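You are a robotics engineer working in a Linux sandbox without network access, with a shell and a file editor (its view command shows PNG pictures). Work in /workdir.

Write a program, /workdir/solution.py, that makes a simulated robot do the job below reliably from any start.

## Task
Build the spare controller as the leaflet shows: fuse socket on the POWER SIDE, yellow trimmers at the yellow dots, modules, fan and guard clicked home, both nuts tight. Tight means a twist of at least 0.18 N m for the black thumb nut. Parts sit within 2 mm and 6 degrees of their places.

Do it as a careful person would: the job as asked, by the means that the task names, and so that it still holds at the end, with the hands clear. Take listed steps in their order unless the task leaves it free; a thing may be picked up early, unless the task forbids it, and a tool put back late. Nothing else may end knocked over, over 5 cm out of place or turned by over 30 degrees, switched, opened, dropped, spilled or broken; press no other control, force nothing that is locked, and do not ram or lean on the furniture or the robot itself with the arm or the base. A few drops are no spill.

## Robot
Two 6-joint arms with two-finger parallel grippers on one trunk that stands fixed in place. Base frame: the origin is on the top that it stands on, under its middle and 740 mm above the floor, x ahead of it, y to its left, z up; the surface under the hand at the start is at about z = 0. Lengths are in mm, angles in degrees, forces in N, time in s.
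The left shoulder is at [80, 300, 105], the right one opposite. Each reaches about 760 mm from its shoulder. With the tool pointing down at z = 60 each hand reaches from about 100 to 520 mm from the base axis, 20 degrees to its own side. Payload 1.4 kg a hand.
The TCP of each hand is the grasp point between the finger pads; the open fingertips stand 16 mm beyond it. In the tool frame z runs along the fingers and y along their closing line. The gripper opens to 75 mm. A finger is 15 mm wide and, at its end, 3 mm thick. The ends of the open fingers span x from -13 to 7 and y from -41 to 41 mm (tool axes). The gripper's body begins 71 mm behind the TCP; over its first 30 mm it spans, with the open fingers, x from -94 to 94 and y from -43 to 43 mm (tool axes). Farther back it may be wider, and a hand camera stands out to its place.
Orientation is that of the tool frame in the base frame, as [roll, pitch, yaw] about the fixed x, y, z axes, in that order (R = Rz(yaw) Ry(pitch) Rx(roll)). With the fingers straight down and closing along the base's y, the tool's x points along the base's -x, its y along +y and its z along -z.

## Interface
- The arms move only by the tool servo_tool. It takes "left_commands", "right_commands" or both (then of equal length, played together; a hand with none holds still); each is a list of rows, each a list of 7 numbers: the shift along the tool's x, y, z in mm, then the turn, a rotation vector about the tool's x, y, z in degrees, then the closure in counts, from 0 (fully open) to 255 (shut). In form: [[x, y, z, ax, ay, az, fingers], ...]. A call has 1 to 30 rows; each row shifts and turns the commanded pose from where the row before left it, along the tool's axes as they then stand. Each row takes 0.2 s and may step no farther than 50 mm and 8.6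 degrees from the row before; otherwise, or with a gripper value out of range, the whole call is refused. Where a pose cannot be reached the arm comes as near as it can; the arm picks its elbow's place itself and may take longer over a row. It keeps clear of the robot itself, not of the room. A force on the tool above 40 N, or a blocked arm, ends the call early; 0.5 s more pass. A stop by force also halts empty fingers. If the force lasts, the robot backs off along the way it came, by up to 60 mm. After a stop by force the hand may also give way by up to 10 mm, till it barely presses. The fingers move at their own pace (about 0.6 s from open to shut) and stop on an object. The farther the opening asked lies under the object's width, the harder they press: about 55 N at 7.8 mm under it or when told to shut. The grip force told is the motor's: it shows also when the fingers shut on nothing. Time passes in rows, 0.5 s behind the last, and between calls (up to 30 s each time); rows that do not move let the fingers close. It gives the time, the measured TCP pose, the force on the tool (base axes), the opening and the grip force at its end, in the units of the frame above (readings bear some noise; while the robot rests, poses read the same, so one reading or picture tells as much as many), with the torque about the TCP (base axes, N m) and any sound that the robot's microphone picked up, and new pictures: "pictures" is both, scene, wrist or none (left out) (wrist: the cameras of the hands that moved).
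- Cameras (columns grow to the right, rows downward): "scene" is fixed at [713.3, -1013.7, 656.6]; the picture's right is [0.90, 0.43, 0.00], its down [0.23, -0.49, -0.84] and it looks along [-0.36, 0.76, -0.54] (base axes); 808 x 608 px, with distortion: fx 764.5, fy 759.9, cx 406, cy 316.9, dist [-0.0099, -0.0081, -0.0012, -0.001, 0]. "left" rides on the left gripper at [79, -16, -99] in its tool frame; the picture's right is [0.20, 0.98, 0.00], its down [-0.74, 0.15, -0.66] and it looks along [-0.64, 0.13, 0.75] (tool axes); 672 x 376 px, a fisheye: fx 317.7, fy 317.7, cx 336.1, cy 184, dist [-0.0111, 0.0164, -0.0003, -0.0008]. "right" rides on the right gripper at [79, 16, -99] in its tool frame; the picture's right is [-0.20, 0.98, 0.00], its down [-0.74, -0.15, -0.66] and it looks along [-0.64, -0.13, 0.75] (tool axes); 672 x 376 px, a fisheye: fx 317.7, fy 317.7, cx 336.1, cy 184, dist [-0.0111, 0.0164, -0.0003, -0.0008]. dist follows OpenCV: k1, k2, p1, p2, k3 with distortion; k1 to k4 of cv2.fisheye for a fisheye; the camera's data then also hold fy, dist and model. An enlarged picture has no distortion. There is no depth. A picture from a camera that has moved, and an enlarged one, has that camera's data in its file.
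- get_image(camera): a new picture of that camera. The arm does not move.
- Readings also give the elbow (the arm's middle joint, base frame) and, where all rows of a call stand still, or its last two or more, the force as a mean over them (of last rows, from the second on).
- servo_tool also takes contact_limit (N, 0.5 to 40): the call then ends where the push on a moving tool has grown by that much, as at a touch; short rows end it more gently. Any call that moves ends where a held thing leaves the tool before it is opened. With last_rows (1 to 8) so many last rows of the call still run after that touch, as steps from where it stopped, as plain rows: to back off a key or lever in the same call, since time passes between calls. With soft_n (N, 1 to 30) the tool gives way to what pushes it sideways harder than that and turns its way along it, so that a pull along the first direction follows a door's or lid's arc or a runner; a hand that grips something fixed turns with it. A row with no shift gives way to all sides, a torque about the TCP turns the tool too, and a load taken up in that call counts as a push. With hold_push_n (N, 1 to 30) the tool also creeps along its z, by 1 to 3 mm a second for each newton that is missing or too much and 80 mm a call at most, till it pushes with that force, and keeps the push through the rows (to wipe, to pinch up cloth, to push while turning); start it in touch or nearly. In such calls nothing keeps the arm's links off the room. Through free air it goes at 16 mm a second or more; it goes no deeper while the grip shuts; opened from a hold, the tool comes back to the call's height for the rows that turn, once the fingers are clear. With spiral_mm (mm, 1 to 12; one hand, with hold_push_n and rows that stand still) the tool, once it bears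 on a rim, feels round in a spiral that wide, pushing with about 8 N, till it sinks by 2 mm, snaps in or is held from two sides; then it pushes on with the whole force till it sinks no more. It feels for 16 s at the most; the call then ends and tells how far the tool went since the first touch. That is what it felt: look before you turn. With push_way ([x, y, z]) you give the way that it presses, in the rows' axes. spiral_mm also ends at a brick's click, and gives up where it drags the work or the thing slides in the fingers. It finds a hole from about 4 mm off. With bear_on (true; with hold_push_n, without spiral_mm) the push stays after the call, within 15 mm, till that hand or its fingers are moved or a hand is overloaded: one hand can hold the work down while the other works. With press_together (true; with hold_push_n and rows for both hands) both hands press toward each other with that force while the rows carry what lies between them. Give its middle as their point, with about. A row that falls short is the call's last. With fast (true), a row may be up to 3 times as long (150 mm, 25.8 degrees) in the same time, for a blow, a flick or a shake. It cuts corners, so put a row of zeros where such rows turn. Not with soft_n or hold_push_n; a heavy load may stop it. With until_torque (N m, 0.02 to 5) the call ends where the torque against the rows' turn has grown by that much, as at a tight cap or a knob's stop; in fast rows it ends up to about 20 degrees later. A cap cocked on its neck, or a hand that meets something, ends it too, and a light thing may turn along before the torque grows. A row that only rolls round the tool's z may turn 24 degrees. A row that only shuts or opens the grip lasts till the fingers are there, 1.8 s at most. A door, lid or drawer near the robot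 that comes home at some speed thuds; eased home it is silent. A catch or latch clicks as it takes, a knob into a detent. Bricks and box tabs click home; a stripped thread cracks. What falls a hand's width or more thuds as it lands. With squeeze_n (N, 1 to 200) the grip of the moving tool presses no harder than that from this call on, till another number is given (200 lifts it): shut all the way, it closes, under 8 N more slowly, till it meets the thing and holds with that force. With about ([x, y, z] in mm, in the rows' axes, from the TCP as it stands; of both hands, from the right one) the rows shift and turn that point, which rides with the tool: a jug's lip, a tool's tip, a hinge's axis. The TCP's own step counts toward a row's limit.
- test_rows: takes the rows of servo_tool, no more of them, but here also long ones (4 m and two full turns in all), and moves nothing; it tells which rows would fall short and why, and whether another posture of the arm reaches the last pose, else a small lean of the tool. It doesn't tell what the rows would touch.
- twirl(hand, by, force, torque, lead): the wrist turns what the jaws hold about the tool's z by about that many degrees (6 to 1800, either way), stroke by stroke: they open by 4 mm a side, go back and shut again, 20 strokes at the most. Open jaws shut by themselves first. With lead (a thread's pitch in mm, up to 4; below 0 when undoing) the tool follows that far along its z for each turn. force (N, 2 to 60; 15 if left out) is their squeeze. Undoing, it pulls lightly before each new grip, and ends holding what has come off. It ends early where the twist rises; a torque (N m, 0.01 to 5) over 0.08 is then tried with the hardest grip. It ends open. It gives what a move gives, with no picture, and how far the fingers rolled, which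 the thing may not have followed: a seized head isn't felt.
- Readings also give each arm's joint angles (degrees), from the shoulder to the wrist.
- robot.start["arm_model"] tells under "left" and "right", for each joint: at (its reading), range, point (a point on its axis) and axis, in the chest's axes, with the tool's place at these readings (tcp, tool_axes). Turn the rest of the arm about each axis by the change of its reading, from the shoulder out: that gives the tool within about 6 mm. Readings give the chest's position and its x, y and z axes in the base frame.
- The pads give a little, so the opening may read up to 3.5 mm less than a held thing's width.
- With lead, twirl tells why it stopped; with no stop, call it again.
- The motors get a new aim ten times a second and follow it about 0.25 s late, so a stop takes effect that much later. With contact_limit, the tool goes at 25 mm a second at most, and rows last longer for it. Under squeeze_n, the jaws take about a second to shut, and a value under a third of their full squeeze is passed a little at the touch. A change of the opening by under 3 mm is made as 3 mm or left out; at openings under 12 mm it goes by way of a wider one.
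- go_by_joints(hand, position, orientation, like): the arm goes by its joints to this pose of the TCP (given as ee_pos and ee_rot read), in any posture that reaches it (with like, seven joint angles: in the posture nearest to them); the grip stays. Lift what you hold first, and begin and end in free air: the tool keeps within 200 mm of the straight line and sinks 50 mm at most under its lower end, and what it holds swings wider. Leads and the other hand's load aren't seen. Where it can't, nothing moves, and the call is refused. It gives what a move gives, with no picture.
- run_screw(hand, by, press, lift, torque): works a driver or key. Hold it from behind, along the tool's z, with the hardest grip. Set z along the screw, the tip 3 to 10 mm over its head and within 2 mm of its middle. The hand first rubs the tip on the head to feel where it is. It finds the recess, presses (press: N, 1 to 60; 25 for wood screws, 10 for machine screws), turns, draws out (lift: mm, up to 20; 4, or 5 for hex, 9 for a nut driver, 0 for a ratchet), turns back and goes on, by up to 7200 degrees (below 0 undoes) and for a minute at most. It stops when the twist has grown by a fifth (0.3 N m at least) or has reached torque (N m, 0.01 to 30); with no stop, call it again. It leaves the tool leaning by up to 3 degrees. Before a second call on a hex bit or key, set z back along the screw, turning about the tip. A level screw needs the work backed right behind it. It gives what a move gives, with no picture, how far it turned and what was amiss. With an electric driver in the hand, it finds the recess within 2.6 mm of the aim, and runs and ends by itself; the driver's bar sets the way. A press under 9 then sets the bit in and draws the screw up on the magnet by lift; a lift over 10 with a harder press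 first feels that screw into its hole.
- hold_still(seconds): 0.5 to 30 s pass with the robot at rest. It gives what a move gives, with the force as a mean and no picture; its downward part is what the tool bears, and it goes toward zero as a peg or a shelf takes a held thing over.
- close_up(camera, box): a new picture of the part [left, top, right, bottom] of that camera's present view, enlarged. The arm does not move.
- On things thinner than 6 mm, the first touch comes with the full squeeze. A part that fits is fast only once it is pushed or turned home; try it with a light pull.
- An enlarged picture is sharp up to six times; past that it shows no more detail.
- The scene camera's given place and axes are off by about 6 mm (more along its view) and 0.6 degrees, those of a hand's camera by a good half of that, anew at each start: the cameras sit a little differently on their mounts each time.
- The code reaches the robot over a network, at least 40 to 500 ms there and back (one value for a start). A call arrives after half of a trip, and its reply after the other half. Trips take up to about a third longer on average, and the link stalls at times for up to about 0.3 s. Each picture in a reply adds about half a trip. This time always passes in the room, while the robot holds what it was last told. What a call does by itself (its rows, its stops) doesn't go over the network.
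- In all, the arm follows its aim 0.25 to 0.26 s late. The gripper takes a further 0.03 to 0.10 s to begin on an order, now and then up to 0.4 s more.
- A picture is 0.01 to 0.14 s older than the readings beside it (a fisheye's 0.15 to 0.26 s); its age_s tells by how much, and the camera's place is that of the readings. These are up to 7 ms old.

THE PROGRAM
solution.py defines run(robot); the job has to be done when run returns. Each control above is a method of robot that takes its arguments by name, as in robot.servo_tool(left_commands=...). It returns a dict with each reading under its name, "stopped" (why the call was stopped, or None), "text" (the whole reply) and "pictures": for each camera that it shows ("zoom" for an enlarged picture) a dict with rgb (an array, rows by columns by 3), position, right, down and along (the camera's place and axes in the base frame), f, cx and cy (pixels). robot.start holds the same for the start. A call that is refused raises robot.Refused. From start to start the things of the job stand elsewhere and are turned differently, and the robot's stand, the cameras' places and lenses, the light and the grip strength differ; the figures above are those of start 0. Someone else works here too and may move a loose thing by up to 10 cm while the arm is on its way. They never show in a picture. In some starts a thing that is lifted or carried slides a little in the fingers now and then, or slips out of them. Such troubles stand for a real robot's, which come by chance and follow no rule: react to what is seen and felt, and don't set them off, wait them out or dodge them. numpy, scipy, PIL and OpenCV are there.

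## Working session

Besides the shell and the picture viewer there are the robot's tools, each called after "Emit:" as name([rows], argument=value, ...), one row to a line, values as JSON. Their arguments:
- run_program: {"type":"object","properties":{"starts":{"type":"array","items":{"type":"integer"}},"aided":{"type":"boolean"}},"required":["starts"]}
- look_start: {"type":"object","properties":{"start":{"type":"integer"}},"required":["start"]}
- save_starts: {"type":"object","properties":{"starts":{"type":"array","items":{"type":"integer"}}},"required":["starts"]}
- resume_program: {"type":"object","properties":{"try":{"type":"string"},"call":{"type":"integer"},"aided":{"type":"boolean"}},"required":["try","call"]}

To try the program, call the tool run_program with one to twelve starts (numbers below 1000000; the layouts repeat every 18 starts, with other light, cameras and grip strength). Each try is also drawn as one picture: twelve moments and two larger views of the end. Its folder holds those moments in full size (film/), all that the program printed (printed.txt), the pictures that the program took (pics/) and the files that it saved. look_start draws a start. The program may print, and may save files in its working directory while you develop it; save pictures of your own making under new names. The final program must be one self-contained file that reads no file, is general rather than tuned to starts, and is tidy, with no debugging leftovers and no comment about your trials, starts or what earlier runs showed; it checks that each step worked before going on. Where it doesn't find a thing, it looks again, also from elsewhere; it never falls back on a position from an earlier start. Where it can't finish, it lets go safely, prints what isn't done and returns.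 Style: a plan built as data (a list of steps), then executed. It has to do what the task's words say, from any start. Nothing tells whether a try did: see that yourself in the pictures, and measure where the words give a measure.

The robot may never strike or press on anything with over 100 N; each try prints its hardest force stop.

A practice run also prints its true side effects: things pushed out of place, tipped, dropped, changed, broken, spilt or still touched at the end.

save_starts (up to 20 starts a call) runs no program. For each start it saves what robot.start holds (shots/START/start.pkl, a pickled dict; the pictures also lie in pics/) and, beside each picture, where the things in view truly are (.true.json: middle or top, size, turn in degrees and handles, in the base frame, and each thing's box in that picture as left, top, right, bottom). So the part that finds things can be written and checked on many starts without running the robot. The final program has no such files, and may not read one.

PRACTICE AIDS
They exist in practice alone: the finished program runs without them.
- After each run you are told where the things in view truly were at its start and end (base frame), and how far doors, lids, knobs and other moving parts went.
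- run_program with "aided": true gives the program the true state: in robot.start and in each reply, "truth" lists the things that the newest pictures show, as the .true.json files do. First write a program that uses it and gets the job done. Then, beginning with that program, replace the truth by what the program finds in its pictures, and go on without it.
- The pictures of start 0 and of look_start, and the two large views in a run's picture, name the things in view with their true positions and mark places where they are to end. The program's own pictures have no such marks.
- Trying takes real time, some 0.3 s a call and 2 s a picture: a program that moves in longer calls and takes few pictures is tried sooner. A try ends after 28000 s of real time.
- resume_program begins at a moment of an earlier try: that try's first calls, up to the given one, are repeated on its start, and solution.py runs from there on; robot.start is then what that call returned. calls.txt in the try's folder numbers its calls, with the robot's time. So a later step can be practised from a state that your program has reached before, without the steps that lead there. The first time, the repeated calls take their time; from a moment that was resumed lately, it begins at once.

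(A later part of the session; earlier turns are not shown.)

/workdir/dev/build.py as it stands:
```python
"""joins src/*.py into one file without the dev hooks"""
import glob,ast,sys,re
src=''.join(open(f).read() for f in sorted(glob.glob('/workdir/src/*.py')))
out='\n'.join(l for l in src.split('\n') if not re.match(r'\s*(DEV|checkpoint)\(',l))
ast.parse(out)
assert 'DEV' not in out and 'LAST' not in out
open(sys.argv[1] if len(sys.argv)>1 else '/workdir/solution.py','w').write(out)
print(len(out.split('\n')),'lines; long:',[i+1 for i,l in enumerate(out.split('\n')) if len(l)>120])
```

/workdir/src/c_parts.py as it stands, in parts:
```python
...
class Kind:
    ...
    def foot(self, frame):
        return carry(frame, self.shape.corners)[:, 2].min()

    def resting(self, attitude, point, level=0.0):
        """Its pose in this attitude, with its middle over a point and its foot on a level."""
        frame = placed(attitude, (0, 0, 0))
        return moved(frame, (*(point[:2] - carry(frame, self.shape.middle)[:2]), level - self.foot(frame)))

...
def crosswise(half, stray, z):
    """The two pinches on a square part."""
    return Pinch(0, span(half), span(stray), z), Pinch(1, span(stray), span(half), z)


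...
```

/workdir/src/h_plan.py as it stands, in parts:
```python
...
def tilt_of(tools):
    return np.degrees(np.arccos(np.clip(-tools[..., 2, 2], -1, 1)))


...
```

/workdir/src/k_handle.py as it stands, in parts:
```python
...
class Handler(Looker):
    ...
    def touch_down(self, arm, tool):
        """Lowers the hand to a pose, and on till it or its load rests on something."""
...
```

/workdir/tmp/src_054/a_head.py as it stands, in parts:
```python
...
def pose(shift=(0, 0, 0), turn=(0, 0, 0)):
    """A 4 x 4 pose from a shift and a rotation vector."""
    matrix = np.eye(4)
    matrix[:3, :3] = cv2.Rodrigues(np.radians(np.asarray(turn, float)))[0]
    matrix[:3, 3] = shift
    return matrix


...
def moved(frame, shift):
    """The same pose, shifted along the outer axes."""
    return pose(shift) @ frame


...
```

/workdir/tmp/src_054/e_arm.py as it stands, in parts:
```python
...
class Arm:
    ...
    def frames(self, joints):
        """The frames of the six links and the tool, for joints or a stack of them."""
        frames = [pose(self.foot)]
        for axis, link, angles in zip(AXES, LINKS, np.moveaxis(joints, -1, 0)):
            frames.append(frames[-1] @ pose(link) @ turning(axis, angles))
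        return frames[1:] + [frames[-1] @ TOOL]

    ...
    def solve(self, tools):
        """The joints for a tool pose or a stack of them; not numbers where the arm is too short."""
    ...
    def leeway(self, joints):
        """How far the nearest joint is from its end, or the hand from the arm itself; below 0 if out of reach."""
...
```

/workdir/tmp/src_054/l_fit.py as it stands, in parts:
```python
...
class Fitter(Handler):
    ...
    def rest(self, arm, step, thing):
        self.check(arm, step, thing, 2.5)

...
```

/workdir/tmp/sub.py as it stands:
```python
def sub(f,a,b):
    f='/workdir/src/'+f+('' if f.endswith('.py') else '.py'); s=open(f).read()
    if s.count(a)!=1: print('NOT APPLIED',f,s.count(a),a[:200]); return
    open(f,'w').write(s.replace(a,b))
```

```bash
cd /workdir && cat src/k_handle.py
```

```text
# ---------------------------------------------------------------- handling

TOUCH_DEPTH = 13        # so far past a surface the soft arm is sent to press on it with a few newtons


class Handler(Looker):
    """Picks parts up and sets them down."""

    def lift(self, arm, height):
        """Raises the hand; if what it grips does not come along, it lets go of that."""
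        path = arm.rise(arm.joints, height)
        start, end = arm.tool_at(np.array(path)[[0, -1]])[:, 2, 3]
        self.go(arm, path[1:], stride=10)
        if arm.held and end - arm.tool[2, 3] > max(0.6 * (end - start), 12):
            name = arm.held.kind.name
            self.let_go(arm)
            raise Trouble(f"the {name} does not come up")

    def reach_for(self, arm, thing, approach, opening):
        """Hovers over a thing; gives the joints that approach it as it is seen from there, or None."""
        if not arm.calibrated:
            self.calibrate(arm)
        arm.open_to(opening, now=False)
        self.travel(arm, arm.above(thing.pose @ approach, HOVER))
        seen = self.sight(arm, thing, 20, (10, 10, 6, 2, 2, 4))
        if thing.kind.shape.radius < 20:    # so small a thing's size tells its distance poorly; its level helps
            ray = seen[:3, 3] - (arm.tool @ arm.mount)[:3, 3]
            seen = moved(seen, 0.22 * ray / ray[2] * (thing.middle - carry(seen, thing.kind.shape.middle))[2])
        joints = arm.solve(seen @ approach)
        if arm.leeway(joints) < 0 or norm((seen - thing.pose)[:2, 3]) > 14 or thing.kind.apart(seen, thing.pose) > 15:
            self.bench.put(thing, seen)
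            return None
        return joints

    def close_on(self, arm, joints, opening, height):
        """Comes down from a height to these joints with the fingers so far open, and shuts them."""
        arm.open_to(opening, now=False)
        path = arm.rise(joints, height)
        self.go(arm, path[:1:-1], stride=12)
        arm.settle(path[2], 0.8)
        self.go(arm, path[1::-1], stride=5)
        DEV("at grip", data=np.r_[offset(arm.tool, arm.tool_at(joints)), tilt_of(arm.tool), arm.tool[2, 0]])
        arm.settle(joints, 1.0, 1)
        arm.open_to(0)

    def pick(self, thing, pick):
        """Takes a thing up; False if it turns out to lie too far from where it was thought to."""
        arm, width = pick.room.arm, pick.grip.width
        joints = self.reach_for(arm, thing, pick.approach, width + 2 * pick.gap + 6)
        if joints is None:
            return False
        self.close_on(arm, joints, width + 2 * pick.gap, HOVER)
        DEV("shut", data=np.r_[arm.opening, width, offset(arm.tool, arm.tool_at(joints))])
        higher = arm.solve(moved(arm.tool, 2.5 * (arm.tool @ inv(pick.grip.pose))[:3, 2]))
        if arm.opening > width + 2 and arm.leeway(higher) > 0:      # the fingers caught on a wider ledge below
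            opening = arm.opening + 6
            arm.open_to(opening)
            self.close_on(arm, higher, opening, 16)
            DEV("shut again", data=np.r_[arm.opening, width, offset(arm.tool, arm.tool_at(joints))])
        if not -4.5 < arm.opening - width < 2:
            raise Trouble(f"the fingers missed the {thing.kind.name}")
        miss = offset(np.eye(4), inv(arm.tool) @ arm.tool_at(joints)) * (1, 0, 1, 0, 1, 0)
        arm.held, arm.hold = thing, pose(miss[:3], miss[3:]) @ inv(pick.grip.pose)
        self.lift(arm, HOVER)
        self.sense_hold(arm)
        return True

    def touch(self, arm, tool):
        """Sets the shut fingers lightly on what lies under them at this pose."""
        arm.open_to(0)
        path = arm.rise(arm.solve(tool), HOVER)
        self.go(arm, path[:1:-1], stride=10)
        self.go(arm, [path[1], path[0], arm.solve(moved(tool, -TOUCH_DEPTH * UP))], stride=3)

    def drag(self, thing, drag):
        """Draws a thing along the bench with a fingertip."""
        arm = drag.arm
        joints = self.reach_for(arm, thing, drag.approach, 40)
        if joints is not None:
            tool = arm.tool_at(joints)
            self.touch(arm, tool)
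            DEV("touched", data=np.r_[offset(tool, arm.tool), arm.read("ft_force"), arm.joints])
            shifts = np.linspace(0, drag.shift, 9)[1:] - TOUCH_DEPTH * UP
            self.go(arm, [arm.solve(moved(tool, shift)) for shift in shifts], stride=6)
            DEV("dragged", data=np.r_[offset(tool, arm.tool), drag.shift, arm.read("ft_force")])
            thing.pose = moved(thing.pose, drag.shift)
            self.lift(arm, HOVER)

    def sense_hold(self, arm):
        """Measures how the part sits between the fingers."""
        thing, shape, tool = arm.held, arm.held.kind.shape, arm.tool
        if arm.opening < 2:
            raise Trouble(f"the {thing.kind.name} has slipped out")
        middle = carry(arm.hold, shape.middle)
        view = self.picture(arm, carry(tool, middle), shape.radius + 8)
        view.blockers = view.arms
        across = np.cross((0, 1, 0), middle - arm.mount[:3, 3])

        def slipped(slide, pivot):
            return tool @ pose(middle + slide * across / norm(across), (0, pivot, 0)) @ pose(-middle) @ arm.hold

        def hunt(slip, slides, pivots, turn=0):
            starts = [slipped(slide, turn + pivot) for slide, pivot in itertools.product(slides, pivots)]
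            return view.hunt(shape, slipped(0, turn), (2 * slip, 0.7, 2 * slip, 1.5, 3.5 * slip, 2.5), starts, tool)

        fit = hunt(1, (-1.5, 1.5, -3, 3), (0,))
        if fit.edges < 0.7:
            fit = hunt(2.5, range(-9, 10, 3), range(-24, 25, 8))
        if fit.edges < 0.7 and thing.kind.lying:
            other = max((hunt(2.5, (-6, 0, 6), (-12, 12), turn) for turn in range(45, 360, 45)),
                        key=lambda each: each.merit)
            fit = other if other.merit > max(fit.merit + 0.08, 0.6) else fit
        DEV("hold " + thing.kind.name, view, [(shape, fit)], np.r_[offset(arm.hold @ pose(shape.middle), inv(arm.tool) @ fit.pose @ pose(shape.middle)), arm.opening])
        if not fit.likely:
            raise Trouble(f"the {thing.kind.name} has slipped")
        arm.hold = inv(tool) @ fit.pose

    def touch_down(self, arm, tool):
        """Lowers the hand to a pose, and on till it or its load rests on something."""
        for depth in (8, 16, 24):
            target = moved(tool, -depth * UP)
            free = arm.follow([arm.solve(target)], stride=3, contact_limit=6)
            DEV("touch", data=np.r_[depth, offset(tool, arm.tool), arm.read("ft_force")])
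            if not free or arm.tool[2, 3] - target[2, 3] > 5:
                break

    def let_go(self, arm):
        thing, width = arm.held, arm.opening
        arm.relax()
        thing.pose, arm.held = arm.tool @ arm.hold, None
        arm.open_to(max(width + 2 * GAP + 1, 13))
        self.lift(arm, HOVER)

    def set_down(self, arm, frame):
        thing = arm.held
        DEV("set down", data=frame[:3, 3])
        self.travel(arm, arm.above(frame @ inv(arm.hold), 22))
        with suppress(Trouble):
            self.sense_hold(arm)
        tool = frame @ inv(arm.hold)
        tool = tool if arm.leeway(arm.solve(tool)) > 0 else moved(arm.tool, -22 * UP)
        if thing.kind.foot(frame) > 25:     # it is to tip over onto its feet
            self.go(arm, [arm.solve(tool)], stride=6)
        else:
            self.touch_down(arm, tool)
        self.let_go(arm)
        self.bench.put(thing, thing.pose)
        thing.error = 4.0
```

```bash
cd /workdir && cat tmp/e8.py; diff -r tmp/src_054 src | head -300
```

```text
from sub import sub
sub('c_parts','pose(38 * UP, (70, 0, 0))','pose(52 * UP, (71, 0, 0))')
sub('h_plan','tilt_of(tool) < 64','tilt_of(tool) < 71')
sub('h_plan','tilt_of(tools[0]) < 68','tilt_of(tools[0]) < 75')
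diff -r tmp/src_054/c_parts.py src/c_parts.py
56,57c56,57
<     box(span(28), span(28), (0, 9.5), "white"),
<     *[box(span(4.37, 11.22 * x), span(4.37, 11.22 * y), (9.45, 9.52), "any")
---
>     box(span(28), span(28), (6.5, 9.5), "white"), *walls(span(28), span(28), 2.55, (0, 9.5), "white"),
>     *[box(span(4.37, 11.22 * x), span(4.37, 11.22 * y), (6.48, 9.52), "any")
92a93
>     halfway: tuple = ()     # how it is let go on its way from its head to its feet, and how high over the bench
102a104,106
>     def foot(self, frame):
>         return carry(frame, self.shape.corners)[:, 2].min()
> 
106,107c110
<         middle, corners = carry(frame, self.shape.middle), carry(frame, self.shape.corners)
<         return moved(frame, (*(point[:2] - middle[:2]), level - corners[:, 2].min()))
---
>         return moved(frame, (*(point[:2] - carry(frame, self.shape.middle)[:2]), level - self.foot(frame)))
124c127
< ON_FLANK, ON_END_OR_HEAD = (spin(x=90),), (spin(y=90), spin(x=180))
---
> ON_FLANK, ON_END, ON_HEAD = (spin(x=90),), (spin(y=90),), (spin(x=180),)
137c140
<     Kind("radio", RADIO, "navy", 2, lying=ON_FLANK, fallen=ON_END_OR_HEAD, lean=8, pinches=(
---
>     Kind("radio", RADIO, "navy", 2, lying=ON_FLANK, fallen=ON_END + ON_HEAD, lean=8, pinches=(
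141c144
<     Kind("terminal block", TERMINAL, "green", 2, lying=ON_FLANK, fallen=ON_END_OR_HEAD, lean=6, pinches=(
---
>     Kind("terminal block", TERMINAL, "green", 2, lying=ON_FLANK, fallen=ON_END + ON_HEAD, lean=6, pinches=(
144c147
<     Kind("fuse", FUSE, "red", 2, lying=ON_FLANK, fallen=ON_END_OR_HEAD, lean=6, pinches=(
---
>     Kind("fuse", FUSE, "red", 2, lying=ON_FLANK, fallen=ON_END + ON_HEAD, lean=6, pinches=(
148,150c151,156
<     Kind("fan", FAN, "black", 4, fallen=ON_FLANK, lean=15, pinches=crosswise(25, 9, (11.5, 19))),
<     Kind("guard", GUARD, "white", 4, pinches=crosswise(28, 9, (2, 9.5))),
<     Kind("nut", NUT, "black", 8, count=2, fallen=ON_FLANK, lean=9, pinches=crosswise(12.4, 6, (4, 14))),
---
>     Kind("fan", FAN, "black", 4, fallen=ON_FLANK + ON_HEAD, lean=15, halfway=ON_FLANK, floor=17,
>          pinches=crosswise(25, 9, (11.5, 16.5))),
>     Kind("guard", GUARD, "white", 4, fallen=ON_FLANK + ON_HEAD, halfway=(pose(52 * UP, (71, 0, 0)),),
>          pinches=crosswise(28, 9, (2, 7.5))),
>     Kind("nut", NUT, "black", 8, count=2, fallen=ON_FLANK + ON_HEAD, lean=9, halfway=ON_FLANK,
>          pinches=crosswise(12.4, 6, (4, 12.5))),
diff -r tmp/src_054/f_bench.py src/f_bench.py
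23c23
<         return carry(self.pose, self.kind.shape.corners)[:, 2].min()
---
>         return self.kind.foot(self.pose)
25,26c25,26
<     def towing_point(self, way):
<         """A point on its top, so far back that a pull along this way does not tip it."""
---
>     def towing_points(self, way):
>         """Where a fingertip may draw it this way: on its top, so far back that it does not tip; or behind it."""
30c30,32
<         return self.middle + corners[:, 2].max() * UP + way * np.clip(half - 3.2 * corners[:, 2].max(), 4 - half, 0)
---
>         top = corners[:, 2].max()
>         return (self.middle + top * UP + np.clip(half - 3.2 * top, 4 - half, 0) * way,
>                 self.middle + (3 - top) * UP - (half + 8) * way)
93c95,96
<                     if thing.kind.floor and thing.spans(point)], default=0.0)
---
>                     if thing.kind.floor and thing.kind is not kind and thing.pose[2, 2] > 0.7 and thing.spans(point)],
>                    default=0.0)
158c161,165
<             fit = view.locate(kind, [kind.resting(each, point, level) for each in attitudes], 0.8 * radius, spread)
---
>             guesses = [kind.resting(each, point, level) for each in attitudes]
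>             fit = view.locate(kind, guesses, 0.8 * radius, spread)
>             if kind.name == "nut":      # its two ends look much alike: it stands upright unless it clearly does not
>                 standing = view.locate(kind, [each for each in guesses if each[2, 2] > 0.7], radius, spread, apart=10)
>                 fit = standing if standing.score > (0.75 if fit.pose[2, 2] < 0.7 else 1) * fit.score else fit
diff -r tmp/src_054/h_plan.py src/h_plan.py
5c5
< GRIP_STEP, LYING_LEAN = 3, 18
---
> GRIP_STEP, LYING_LEAN, EASY_REACH = 3, 18, 600
100c100
<             if abs(tool[2, 1]) < 0.6 and tilt_of(tool) < 62:
---
>             if abs(tool[2, 1]) < 0.6 and tilt_of(tool) < 71:
138c138
<     """How a part is to be drawn along by a fingertip on its top."""
---
>     """How a part is to be drawn along by a fingertip."""
223c223
<         thing, count = self.thing, 150
---
>         thing, count = self.thing, 200
229a230,232
>         reaches = [norm(np.r_[frames, [thing.pose]][:, :2, 3] - room.arm.foot[:2], axis=1) for room in self.rooms]
>         *after, before = np.min(reaches, 0)
>         costs[np.array(after) > max(before - 8, EASY_REACH)] = np.inf
234,238c237,254
<         attitudes = any_attitudes(self.random, 1500, 62)
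<         for number in np.argsort(costs)[:min(12, np.isfinite(costs).sum())]:
<             tools, shift = fingertip_on(thing.towing_point(ways[number]), attitudes), ways[number] * lengths[number]
<             efforts = np.array([sum(room.costs(moved(tools, share * shift), 0) for share in (0, 0.5, 1))
<                                 + (not room.arm.calibrated) for room in self.rooms]) + 0.03 * tilt_of(tools)
---
>         attitudes, best = any_attitudes(self.random, 1500, 62), None
>         for number in np.argsort(costs)[:np.isfinite(costs).sum()]:
>             if best and best.cost < costs[number] + 1.5:
>                 break
>             for drag in self.tows(ways[number] * lengths[number], attitudes, costs[number], anyhow):
>                 best = drag if best is None or drag.cost < best.cost else best
>         return best
> 
>     def tows(self, shift, attitudes, cost, anyhow):
>         """The drags by which either arm can shift the part so. A slanting fingertip has little hold on its top."""
>         thing, way, tilts = self.thing, shift / norm(shift), tilt_of(attitudes)
>         risks = np.where(tilts > 40, 4 if anyhow else np.inf, 0), 5.3 - 5 * abs(way @ thing.pose[:3, :3]).max()
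>         for room, (point, risk) in itertools.product(self.rooms, zip(thing.towing_points(way), risks)):
>             tools = fingertip_on(point, attitudes)
>             efforts = 0.03 * tilts + risk + (not room.arm.calibrated)
>             for share in (0, 0.5, 1):
>                 able = np.isfinite(efforts)
>                 efforts[able] += room.costs(moved(tools[able], share * shift), 0)
240,243c256
<                 arm, attitude = np.unravel_index(efforts.argmin(), efforts.shape)
<                 approach = inv(thing.pose) @ tools[attitude]
<                 return Drag(self.rooms[arm].arm, approach, shift, 0.5 + costs[number] + efforts.min())
<         return None
---
>                 yield Drag(room.arm, inv(thing.pose) @ tools[efforts.argmin()], shift, 0.5 + cost + efforts.min())
255c268,270
<         rests += [(rest, 0) for rest in self.kind.fallen if angle_between(rest[2, :3], self.thing.pose[2, :3]) < 40]
---
>         up = self.thing.pose[2, :3]
>         rests += [(rest, 0) for rest in self.kind.fallen if angle_between(rest[2, :3], up) < 40]
>         rests += [(rest, self.kind.lean) for rest in self.kind.halfway if up[2] < -0.7]
257c272
<             frames = turning(2, random.uniform(0, 360, len(points))) @ self.kind.resting(rest, np.zeros(2))
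---
>             frames = turning(2, random.uniform(0, 360, len(points))) @ self.kind.resting(rest, np.zeros(2), rest[2, 3])
271a287
>             foot = self.kind.foot(frames[0])
273c289
<             frames[:, 2, 3] -= carry(frames[0], self.kind.shape.corners)[:, 2].min()
---
>             frames[:, 2, 3] += foot - self.kind.foot(frames[0])
275c291
<             if extra + 1 < best and tilt_of(tools[0]) < 65 and abs(tools[0, 2, 1]) < 0.3:
---
>             if extra + 1 < best and tilt_of(tools[0]) < 75 and abs(tools[0, 2, 1]) < 0.3:
278c294
<                     best, choice = costs.min(), frames[costs.argmin()]
---
>                     best, choice = costs.min(), moved(frames[costs.argmin()], drop * UP)
diff -r tmp/src_054/j_look.py src/j_look.py
89,90c89,91
<         work = max((thing for thing in self.bench.things if thing.kind.floor and base.spans(thing.middle)
<                     and (thing.seated or thing.error < 2)), key=lambda thing: thing.pose[2, 3])
---
>         work = max((thing for name in ("base", "board", "hood") for thing in self.bench.all(name)
>                     if base.spans(thing.middle) and (thing.seated or thing.error < 2)),
>                    key=lambda thing: thing.pose[2, 3])
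diff -r tmp/src_054/k_handle.py src/k_handle.py
78c78
<         """Draws a thing along the bench under a fingertip."""
---
>         """Draws a thing along the bench with a fingertip."""
143c143,147
<         self.touch_down(arm, tool if arm.leeway(arm.solve(tool)) > 0 else moved(arm.tool, -22 * UP))
---
>         tool = tool if arm.leeway(arm.solve(tool)) > 0 else moved(arm.tool, -22 * UP)
>         if thing.kind.foot(frame) > 25:     # it is to tip over onto its feet
>             self.go(arm, [arm.solve(tool)], stride=6)
>         else:
>             self.touch_down(arm, tool)
```

```bash
cd /workdir && cat src/m_job.py
```

```text
# ---------------------------------------------------------------- the job

ATTEMPTS = 10


class Job(Fitter):
    """Works through the plan, and starts a step afresh when something goes wrong in it."""

    def __init__(self, robot):
        super().__init__(robot)
        self.troubles = 0       # how often the present step has gone wrong
        self.drags = 0          # how many drags there have been since the last pick
        self.journey = None     # the route and the pick of the part that was taken last
        self.offered = None     # the arm and the part, from when that is let go on its seat until it is fast

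    def choose(self, route):
        """The first move of a route. A drag may serve better than a makeshift grip, but not time after time."""
        move = route.pick(whim=0.4 * self.troubles)
        if move is None or move.makeshift:
            drag = route.drag()
            DEV("choose", data=np.r_[move.cost if move else -1, drag.cost if drag else -1, self.drags])
            if move is None or drag and drag.cost + 0.5 * self.drags < move.cost:
                move = drag
        move = move or route.pick(whim=1, anyhow=True) or route.drag(anyhow=True)
        self.drags = self.drags + 1 if isinstance(move, Drag) else 0
        return move

    def take(self, thing, goal, direct):
        """Does the first stage of a thing's way to the goal; gives the arm if that then holds it."""
        for _ in range(3):
            route = Route(self.bench, thing, goal, self.random, direct)
            move = self.choose(route)
            if move is None:
                raise Trouble(f"the {thing.kind.name} cannot be taken hold of")
            if isinstance(move, Drag):
                DEV("drag " + thing.kind.name + " " + move.arm.name, data=np.r_[move.shift, tilt_of(thing.pose @ move.approach), thing.middle])
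                return self.drag(thing, move)
            DEV("route " + thing.kind.name + " " + move.room.arm.name, data=np.r_[LAST[0], move.gap, move.grip.width, tilt_of(thing.pose @ move.approach), thing.middle])
            self.journey = route, move
            if self.pick(thing, move):
                return move.room.arm
        raise Trouble(f"the {thing.kind.name} does not lie where it seems to")

    def put_aside(self, arm):
        route, pick = self.journey
        frame = route.stopover(pick)
        self.set_down(arm, moved(arm.tool, -(arm.tool @ arm.hold)[2, 3] * UP) @ arm.hold if frame is None else frame)

    def fetch(self, step):
        """Gets a part for this step into a hand, held so that it can be fitted; gives arm and seat."""
        goal, point = self.goal(step), self.seat(step)[:3, 3]
        for _ in range(9):
            thing = self.find(step.part, point)
            arm = self.take(thing, goal, direct=True)
            if arm:
                pick = self.journey[1]
                costs = goal.costs(pick.room, [replace(pick.grip, pose=inv(arm.hold))], give=1.5)[:, 0]
                if costs.min() < np.inf:
                    return arm, goal.poses[costs.argmin()]
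                self.put_aside(arm)
            point = thing.middle
        raise Trouble(f"the {step.part} cannot be brought into a fit hold")

    def clear_way(self, step):
        """Takes out whatever else lies in or on the work."""
        base = self.bench.one("base")
        for _ in range(12):
            strays = [each for each in self.bench.loose() if base.spans(each.middle) and each.kind.name != step.part]
            if not strays:
                return
            thing = self.find(strays[0].kind.name, strays[0].middle)
            later = next(each for each in PLAN if each.part == thing.kind.name)
            seat = base.pose @ pose((*later.seat[:2], 30))
            goal = Goal([seat @ turn for turn in thing.kind.turns], later.headroom, later.tilt)
            if base.spans(thing.middle) and (arm := self.take(thing, goal, direct=False)):
                self.put_aside(arm)
        raise Trouble("the work cannot be cleared")

    def fit(self, step):
        if self.offered is None:
            self.clear_way(step)
            arm, seat = self.fetch(step)
            checkpoint(self, step.title + " held")
            self.offer(arm, step, seat)
            self.offered = arm, arm.held
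            self.let_go(arm)
            checkpoint(self, step.title + " offered")
        arm, thing = self.offered
        getattr(self, step.fasten)(arm, step, thing)
        thing.pose, thing.seated, thing.error = nearest(thing.kind, self.seat(step), thing.pose), True, 1.0
        self.offered = None
        checkpoint(self, step.title + " done")

    def recover(self):
        """Empties the hands and takes them clear."""
        for arm in self.arms:
            thing = arm.held
            if arm.tool[2, 3] > 250 and not thing:
                continue
            arm.command = None
            arm.send([np.zeros(6)])
            if thing and arm.opening > 2:
                self.lift(arm, 25)
                self.put_aside(arm)
                continue
            if thing:
                thing.pose, arm.held = arm.tool @ arm.hold, None
                thing.pose, thing.error = moved(thing.pose, -thing.foot * UP), 20.0
            arm.open_to(max(arm.opening + 2 * GAP, 13))
            self.lift(arm, HOVER)

    def persist(self, title, action, *arguments):
        """Tries an action until it works; False if it never does."""
        for self.troubles in range(ATTEMPTS):
            try:
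                if self.troubles:
                    self.recover()
                action(*arguments)
                return True
            except Exception as trouble:
                print(f"{title}: {trouble}")
                DEV("TROUBLE " + title, data=trouble_text(trouble))
                if isinstance(trouble, Misfit):
                    self.offered = None
        return False

    def withdraw(self):
        with suppress(Exception):
            self.recover()
        for arm in self.arms:
            if arm.held:
                self.touch_down(arm, moved(arm.tool, -(arm.tool @ arm.hold)[2, 3] * UP))
                self.let_go(arm)
            self.park(arm)

    def work(self, plan):
        """Does the steps in their order; gives those that are not done."""
        if not self.persist("getting bearings", self.get_bearings):
            return plan
        checkpoint(self, "bearings")
        for number, step in enumerate(plan):
            if not self.persist(step.title, self.fit, step):
                return plan[number:]
        return []


def run(robot):
    job = Job(robot)
    left = job.work(PLAN)
    with suppress(Exception):
        job.withdraw()
    print("Not done: " + ", ".join(step.title for step in left) if left else "The controller is built.")
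```

```bash
cd /workdir/tmp && cat > e9.py <<'EOF'
from sub import sub
sub('c_parts','''    halfway: tuple = ()     # how it is let go on its way from its head to its feet, and how high over the bench
''','')
sub('c_parts','''fallen=ON_FLANK + ON_HEAD, lean=15, halfway=ON_FLANK, floor=17,
         pinches=crosswise(25, 9, (11.5, 16.5))),''','''fallen=ON_FLANK + ON_HEAD, lean=15, floor=17, pinches=crosswise(25, 9, (11.5, 16.5))),''')
sub('c_parts','''fallen=ON_FLANK + ON_HEAD, halfway=(pose(52 * UP, (71, 0, 0)),),
         pinches=crosswise(28, 9, (2, 7.5))),''','''fallen=ON_FLANK + ON_HEAD, pinches=crosswise(28, 9, (2, 7.5))),''')
sub('c_parts','''fallen=ON_FLANK + ON_HEAD, lean=9, halfway=ON_FLANK,
         pinches=crosswise(12.4, 6, (4, 12.5))),''','''fallen=ON_FLANK + ON_HEAD, lean=9, pinches=crosswise(12.4, 6, (4, 12.5))),''')
sub('h_plan','tilt_of(tool) < 71','tilt_of(tool) < 64')
sub('h_plan','tilt_of(tools[0]) < 75','tilt_of(tools[0]) < 68')
sub('h_plan','''        rests += [(rest, self.kind.lean) for rest in self.kind.halfway if up[2] < -0.7]
''','''        if up[2] < -0.7 and not self.kind.lying:    # from its head it gets to its feet only by way of its flank
            rests += [(rest, self.kind.lean) for rest in ON_FLANK]
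''')
sub('h_plan','self.kind.resting(rest, np.zeros(2), rest[2, 3])','self.kind.resting(rest, np.zeros(2))')
sub('h_plan','''            foot = self.kind.foot(frames[0])
''','')
sub('h_plan','frames[:, 2, 3] += foot - self.kind.foot(frames[0])','frames[:, 2, 3] -= self.kind.foot(frames[0])')
sub('k_handle','''        tool = tool if arm.leeway(arm.solve(tool)) > 0 else moved(arm.tool, -22 * UP)
        if thing.kind.foot(frame) > 25:     # it is to tip over onto its feet
            self.go(arm, [arm.solve(tool)], stride=6)
        else:
            self.touch_down(arm, tool)
''','''        self.touch_down(arm, tool if arm.leeway(arm.solve(tool)) > 0 else moved(arm.tool, -22 * UP))
''')
EOF
python e9.py && cd .. && python dev/build.py && grep -n "halfway\|DEV\|checkpoint\|LAST" solution.py; python -m pyflakes solution.py 2>&1 | head
```

```text
2413 lines; long: []
python3.13: No module named pyflakes
```

```bash
cd /workdir && cat src/a_head.py && cat src/l_fit.py
```

```text
"""Builds the spare controller as its leaflet shows.

Every part is found by fitting a model of it to the pictures. A planner chains grasps and
stopovers until a part can be set on its seat from above. Lengths are in mm, angles in degrees.
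"""
import itertools
import re
from contextlib import suppress
from dataclasses import dataclass, replace
from functools import cache, cached_property

import cv2
import numpy as np
from scipy.optimize import least_squares
from scipy.spatial.transform import Rotation

# ---------------------------------------------------------------- poses

UP = np.array([0.0, 0.0, 1.0])
inv = np.linalg.inv
norm = np.linalg.norm


def pose(shift=(0, 0, 0), turn=(0, 0, 0)):
    """A 4 x 4 pose from a shift and a rotation vector."""
    matrix = np.eye(4)
    matrix[:3, :3] = cv2.Rodrigues(np.radians(np.asarray(turn, float)))[0]
    matrix[:3, 3] = shift
    return matrix


def spin(x=0, y=0, z=0):
    return pose(turn=(x, y, z))


def moved(frame, shift):
    """The same pose, shifted along the outer axes."""
    return pose(shift) @ frame


def placed(frame, point):
    """The same attitude at another point."""
    return moved(frame, np.asarray(point) - frame[:3, 3])


def turn_of(frame):
    return np.degrees(Rotation.from_matrix(frame[:3, :3]).as_rotvec())


def heading(vector):
    return np.degrees(np.arctan2(vector[1], vector[0]))


def upright(frame):
    """The level pose with the same place and heading."""
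    return pose(frame[:3, 3], (0, 0, heading(frame[:3, 0])))


def angle_between(a, b):
    return np.degrees(np.arctan2(norm(np.cross(a, b)), np.dot(a, b)))


def carry(frame, points):
    """Points, given in a frame or a stack of frames, in the outer axes."""
    points = np.asarray(points, float)
    if frame.ndim == 2:
        return points @ frame[:3, :3].T + frame[:3, 3]
    return points @ frame[:, :3, :3].transpose(0, 2, 1) + frame[:, None, :3, 3]


def offset(frame, target):
    """Shift and turn, in the outer axes, that take a frame to a target."""
    return np.r_[target[:3, 3] - frame[:3, 3], turn_of(target @ inv(frame))]


def nudged(frame, step):
    """The inverse of offset."""
    return placed(spin(*step[3:]) @ frame, frame[:3, 3] + step[:3])


def aligning(a, b):
    """The least turn that lays direction a along direction b."""
    axis = np.cross(a, b)
    return spin(*axis / (norm(axis) + 1e-12) * angle_between(a, b))



# ---------------------------------------------------------------- fitting

STUD_SHOULDER = 51.6        # from this height down, the studs fill the holes of board and hood
NUT_TORQUE, THREAD_PITCH, WINDING_STEP, NUT_OPENING = 0.42, 0.85, 7.5, 38
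NUT_GRIP = pose(5 * UP) @ spin(x=180) @ pose(-FINGER_TIP)


@dataclass
class Step:
    """One part to be fitted."""
    title: str
    part: str
    host: str               # what it goes on
    seat: tuple             # its place in the host's frame
    fasten: str             # how it goes home: it rests, clicks or screws
    mouth: float            # how far above its place it first meets what guides it
    headroom: float         # how far above its place it clears everything
    tilt: float = 6         # how far the hand may lean
    pecks: int = 1          # how often it is tried round its aim before the hand feels for the mouth
    watched: bool = False   # whether it hides its host from the hand's camera


def module(title, part, socket):
    return Step(title, part, "board", (*socket, BOARD_TOP), "click", SOCKET_TOP - BOARD_TOP, 30)


PLAN = [
    Step("board", "board", "base", (0, 0, POST_TOP), "rest", STUD_SHOULDER - POST_TOP, 70, tilt=25),
    *[module(f"driver {number}", "driver", socket) for number, socket in enumerate(DRIVER_SOCKETS, 1)],
    module("radio", "radio", RADIO_SOCKET),
    module("terminal block", "terminal block", TERMINAL_SOCKET),
    module("fuse", "fuse", FUSE_SOCKET),
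    Step("hood", "hood", "base", (0, 0, RIM), "rest", STUD_SHOULDER - RIM - HOOD_TOP + 3, 62, tilt=25, watched=True),
    Step("fan", "fan", "hood", (0, 0, HOOD_TOP), "click", 9.7, 22, tilt=10),
    Step("guard", "guard", "hood", (0, 0, HOOD_TOP + 14.5), "click", 6, 22, tilt=10),
    *[Step(f"nut {number}", "nut", "hood", (x, 0, HOOD_TOP), "screw", STUD_TOP - RIM - HOOD_TOP, 30, tilt=1, pecks=7)
      for number, x in enumerate(both(STUD_X), 1)],
]


class Misfit(Trouble):
    """A part lies on its seat in a way that only taking it off again can mend."""


class Fitter(Handler):
    """Puts a held part on its seat, and fastens it."""

    def seat(self, step):
        return self.bench.one(step.host).pose @ pose(step.seat)

    def goal(self, step):
        return Goal([self.seat(step) @ turn for turn in KINDS[step.part].turns], step.headroom, step.tilt)

    def over(self, arm, seat, height):
        """The joints that hold the part at a height over its seat."""
        return arm.solve(seat @ pose(height * UP) @ inv(arm.hold))

    def height(self, arm, seat):
        return (inv(seat) @ arm.tool @ arm.hold)[2, 3]

    def lower(self, arm, seat, start, end):
        heights = np.linspace(start, end, 1 + int(np.ceil(abs(start - end) / 4)))
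        self.go(arm, [self.over(arm, seat, height) for height in heights], stride=6)

    def look_again(self, arm, step, seat):
        """Measures the hold, and gives the seat as it is seen from where the hand is, or as it was last seen."""
        host = self.bench.one(step.host)
        self.sense_hold(arm)
        if tilt_of(seat @ inv(arm.hold)) > step.tilt + 12:
            raise Trouble(f"the {step.part} has turned in the fingers")
        if not step.watched:
            seen = self.sight(arm, host, 6, (2, 0.7))
        elif (over := self.watch(arm.held, host)) is None:
            return seat
        else:
            seen = upright(arm.tool @ arm.hold @ inv(over))
            seen[2, 3] = host.pose[2, 3]
        seat = nearest(KINDS[step.part], seen @ pose(step.seat), seat)
        DEV("line up", data=offset(np.eye(4), inv(seat) @ arm.tool @ arm.hold))
        return seat

    def entered(self, arm, step, seat):
        return self.robot.clicked or self.height(arm, seat) < step.mouth - min(3, step.mouth / 2)

    def feel(self, arm, step, seat):
        """Feels round for the mouth for as long as the part sinks; tells whether it is in."""
        before = np.inf
        while not self.entered(arm, step, seat) and self.height(arm, seat) < before - 5:
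            before = self.height(arm, seat)
            arm.bear_down(8, spiral_mm=4)
            DEV("spiral", data=np.r_[offset(np.eye(4), inv(seat) @ arm.tool @ arm.hold), arm.read("ft_force")])
        return self.entered(arm, step, seat)

    def enter(self, arm, step, seat):
        """Takes the part into its mouth, and gives its seat."""
        self.travel(arm, self.over(arm, seat, step.headroom))
        for height in (step.mouth + 22, step.mouth + 4):
            if height < step.headroom - 8:
                seat = self.look_again(arm, step, seat)
                self.lower(arm, seat, self.height(arm, seat), height)
        catch = step.mouth
        for radius in (0.9, 1.5, 1.0, 2.0):
            seat = self.look_again(arm, step, seat)
            catch = max(catch, self.height(arm, seat) - 8)
            for peck in range(step.pecks):
                aim = seat @ pose(carry(spin(z=137.5 * peck), (radius * min(peck, 1), 0, 0)))
                self.lower(arm, aim, catch + 4, catch + 2.5)
                arm.settle(self.over(arm, aim, catch + 2.5), 0.7)
                DEV("before", data=offset(np.eye(4), inv(seat) @ arm.tool @ arm.hold))
                self.lower(arm, aim, catch, step.mouth - 6.5)
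                DEV("enter", data=np.r_[offset(np.eye(4), inv(seat) @ arm.tool @ arm.hold), arm.read("ft_force")])
                if self.entered(arm, step, seat):
                    return seat
                catch = max(self.height(arm, seat) + 1, step.mouth)
            if self.feel(arm, step, seat):
                return seat
            self.lower(arm, seat, catch + 7, catch + 4)
        raise Trouble(f"the {step.part} does not go in")

    def offer(self, arm, step, seat):
        """Takes the held part down onto its seat, as far as it goes."""
        self.robot.clicked = False
        seat = self.enter(arm, step, seat)
        if step.fasten == "click":
            for force in (18, 24):
                if not self.robot.clicked:
                    arm.bear_down(force)
                    DEV("pushed", data=np.r_[offset(np.eye(4), inv(seat) @ arm.tool @ arm.hold), force, arm.read("ft_force")])
        else:
            height = self.height(arm, seat)
            self.lower(arm, seat, height, min(height, 5))
            self.touch_down(arm, seat @ inv(arm.hold))

    def misfit(self, arm, step, thing):
        """How far a part is seen to be from its place, less what an error along the line of sight explains."""
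        seen = thing.pose = self.sight(arm, thing, 6, (2, 2, 3, 2, 2, 3))
        seat = nearest(thing.kind, self.sight(arm, self.bench.one(step.host), 6, (2, 0.7)) @ pose(step.seat), seen)
        miss, ray = offset(np.eye(4), inv(seat) @ seen), carry(inv(seat) @ arm.tool, arm.mount[:3, 3])
        ray /= norm(ray)
        return miss - np.r_[ray, 0, 0, 0] * (miss[:2] @ ray[:2]) / (ray[:2] @ ray[:2] + 0.3)

    def check(self, arm, step, thing, rise):
        """Makes sure, if need be from several sides, that a part is over its place and no higher than this."""
        for look in range(3):
            if look or step.watched:
                arm = self.face(thing.middle, 150 + thing.kind.shape.radius, slant=50 if step.watched else 30) or arm
            with suppress(Trouble):
                miss = self.misfit(arm, step, thing)
                DEV("CHECK " + step.title, data=miss)
                if norm(miss[:2]) < 3 and -3.5 < miss[2] < rise and norm(miss[3:5]) < 6:
                    return
        raise Misfit(f"the {step.part} does not sit in its place")

    def rest(self, arm, step, thing):
        self.check(arm, step, thing, 2.5)

    def press(self, arm, step, thing):
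        """Presses on the middle of a part that is over its place, with the shut fingers, until it clicks."""
        host = self.bench.one(step.host)
        top = carry(self.seat(step), (thing.kind.shape.corners[:, 2].max() + 1) * UP)
        tools = fingertip_on(top, any_attitudes(self.random, 2000, 15))
        costs = Room(arm, self.bench.heights(arm, thing)).costs(tools, 0) + 0.02 * tilt_of(tools)
        tool = tools[np.argmin(costs + norm(np.nan_to_num(arm.solve(tools)) - arm.joints, axis=1) / 200)]
        arm.open_to(40, now=False)
        self.travel(arm, arm.above(tool, HOVER))
        tool = self.sight(arm, host, 6, (2, 0.7)) @ inv(host.pose) @ tool
        self.touch(arm, tool)
        for force in (18, 24, 30):
            if not self.robot.clicked:
                arm.bear_down(force)
                DEV("poked", data=np.r_[offset(tool, arm.tool), force, arm.read("ft_force")])
        if not self.robot.clicked:
            arm.send([np.r_[-3 * UP @ arm.tool[:3, :3], 0, 0, 0]] * 8)
            DEV("rammed", data=np.r_[offset(tool, arm.tool), force, arm.read("ft_force")])
        arm.relax()
        self.lift(arm, HOVER)

    def click(self, arm, step, thing):
        """Presses a part home, unless it has been heard to click already."""
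        for _ in range(3):
            if not self.robot.clicked:
                self.check(arm, step, thing, step.mouth + 1)
                self.press(arm, step, thing)
        if not self.robot.clicked:
            raise Misfit(f"the {step.part} does not click home")

    def longest_stroke(self, arm, nut):
        """Grips in a nut's frame that turn it clockwise, from a pair of its flats on, as far as the arm can."""
        grips = turning(2, -np.arange(0, 600, WINDING_STEP)) @ NUT_GRIP
        tools = upright(nut.pose) @ grips
        joints = arm.solve(tools)
        able = np.isfinite(Room(arm, self.bench.heights(arm, nut)).costs(tools, NUT_OPENING)) & (arm.leeway(joints) > 7)
        return max((grips[first:first + np.argmin(np.r_[able[first:first + 31], False])]
                    for first in range(0, 48, round(45 / WINDING_STEP))), key=len)

    def stroke(self, arm, nut):
        """Takes a new grip on a nut and turns it; tells whether it has come tight."""
        grips = self.longest_stroke(arm, nut)
        arm.open_to(NUT_OPENING)
        self.travel(arm, arm.above(upright(nut.pose) @ grips[0], 18))
        nut.pose = upright(self.sight(arm, nut, 6, (3, 3, 2, 1, 1, 8)))
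        tools = nut.pose @ grips
        self.go(arm, arm.rise(arm.solve(tools[0]), 16)[::-1], stride=6)
        arm.settle(arm.solve(tools[0]), 1.0, 1)
        arm.open_to(0)
        if abs(arm.opening - 24.5) > 3:
            raise Trouble("the fingers missed the nut")
        path = [joints for joints in arm.solve(moved(tools[1:], -3 * UP)) if arm.leeway(joints) > 0]
        arm.follow(path, until_torque=0.6 * NUT_TORQUE)
        DEV("stroke", data=np.r_[len(path), arm.read("moment")[2] * 100, arm.read("ft_force"), arm.joints[5], arm.opening, nut.pose[:3, 3]])
        for joints in path:
            if joints[5] > arm.joints[5] + 3 and arm.read("moment")[2] < NUT_TORQUE:
                self.go(arm, [joints])
                DEV("notch", data=np.r_[arm.read("moment")[2] * 100, arm.read("ft_force"), arm.joints[5], arm.opening])
        turned = arm.rolled(tools[0])
        nut.pose = nut.pose @ pose(-THREAD_PITCH * turned / 360 * UP, (0, 0, -turned))
        return arm.read("moment")[2] >= NUT_TORQUE

    def screw(self, arm, step, nut):
        """Winds a nut down until it is tight on its seat."""
        if not nut.seated:
            self.check(arm, step, nut, step.mouth - 2)
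            nut.seated = True
        arm = max(self.arms, key=lambda each: len(self.longest_stroke(each, nut)) + 12 * (each is arm))
        if not arm.calibrated:
            self.calibrate(arm)
        if not any(self.stroke(arm, nut) for _ in range(30)):
            raise Trouble("the nut does not come tight")
        arm.relax()
        arm.open_to(NUT_OPENING)
        self.lift(arm, 25)
        try:
            self.check(arm, step, nut, 3.5)
        except Misfit as misfit:
            raise Trouble("the nut binds above its seat") from misfit
```

```bash
cd /workdir && rm -rf tmp/src_060 && cp -r src tmp/src_060 && cp solution.py tmp/solution_060.py && python -c "
import importlib.util,sys
sp=importlib.util.spec_from_file_location('solution','solution.py'); m=importlib.util.module_from_spec(sp); sys.modules['solution']=m; sp.loader.exec_module(m); print(len(m.PLAN),'steps')"; df -h /workdir | tail -1
```

```text
14 steps
/dev/vda        252G   25G   57G  31% /
```

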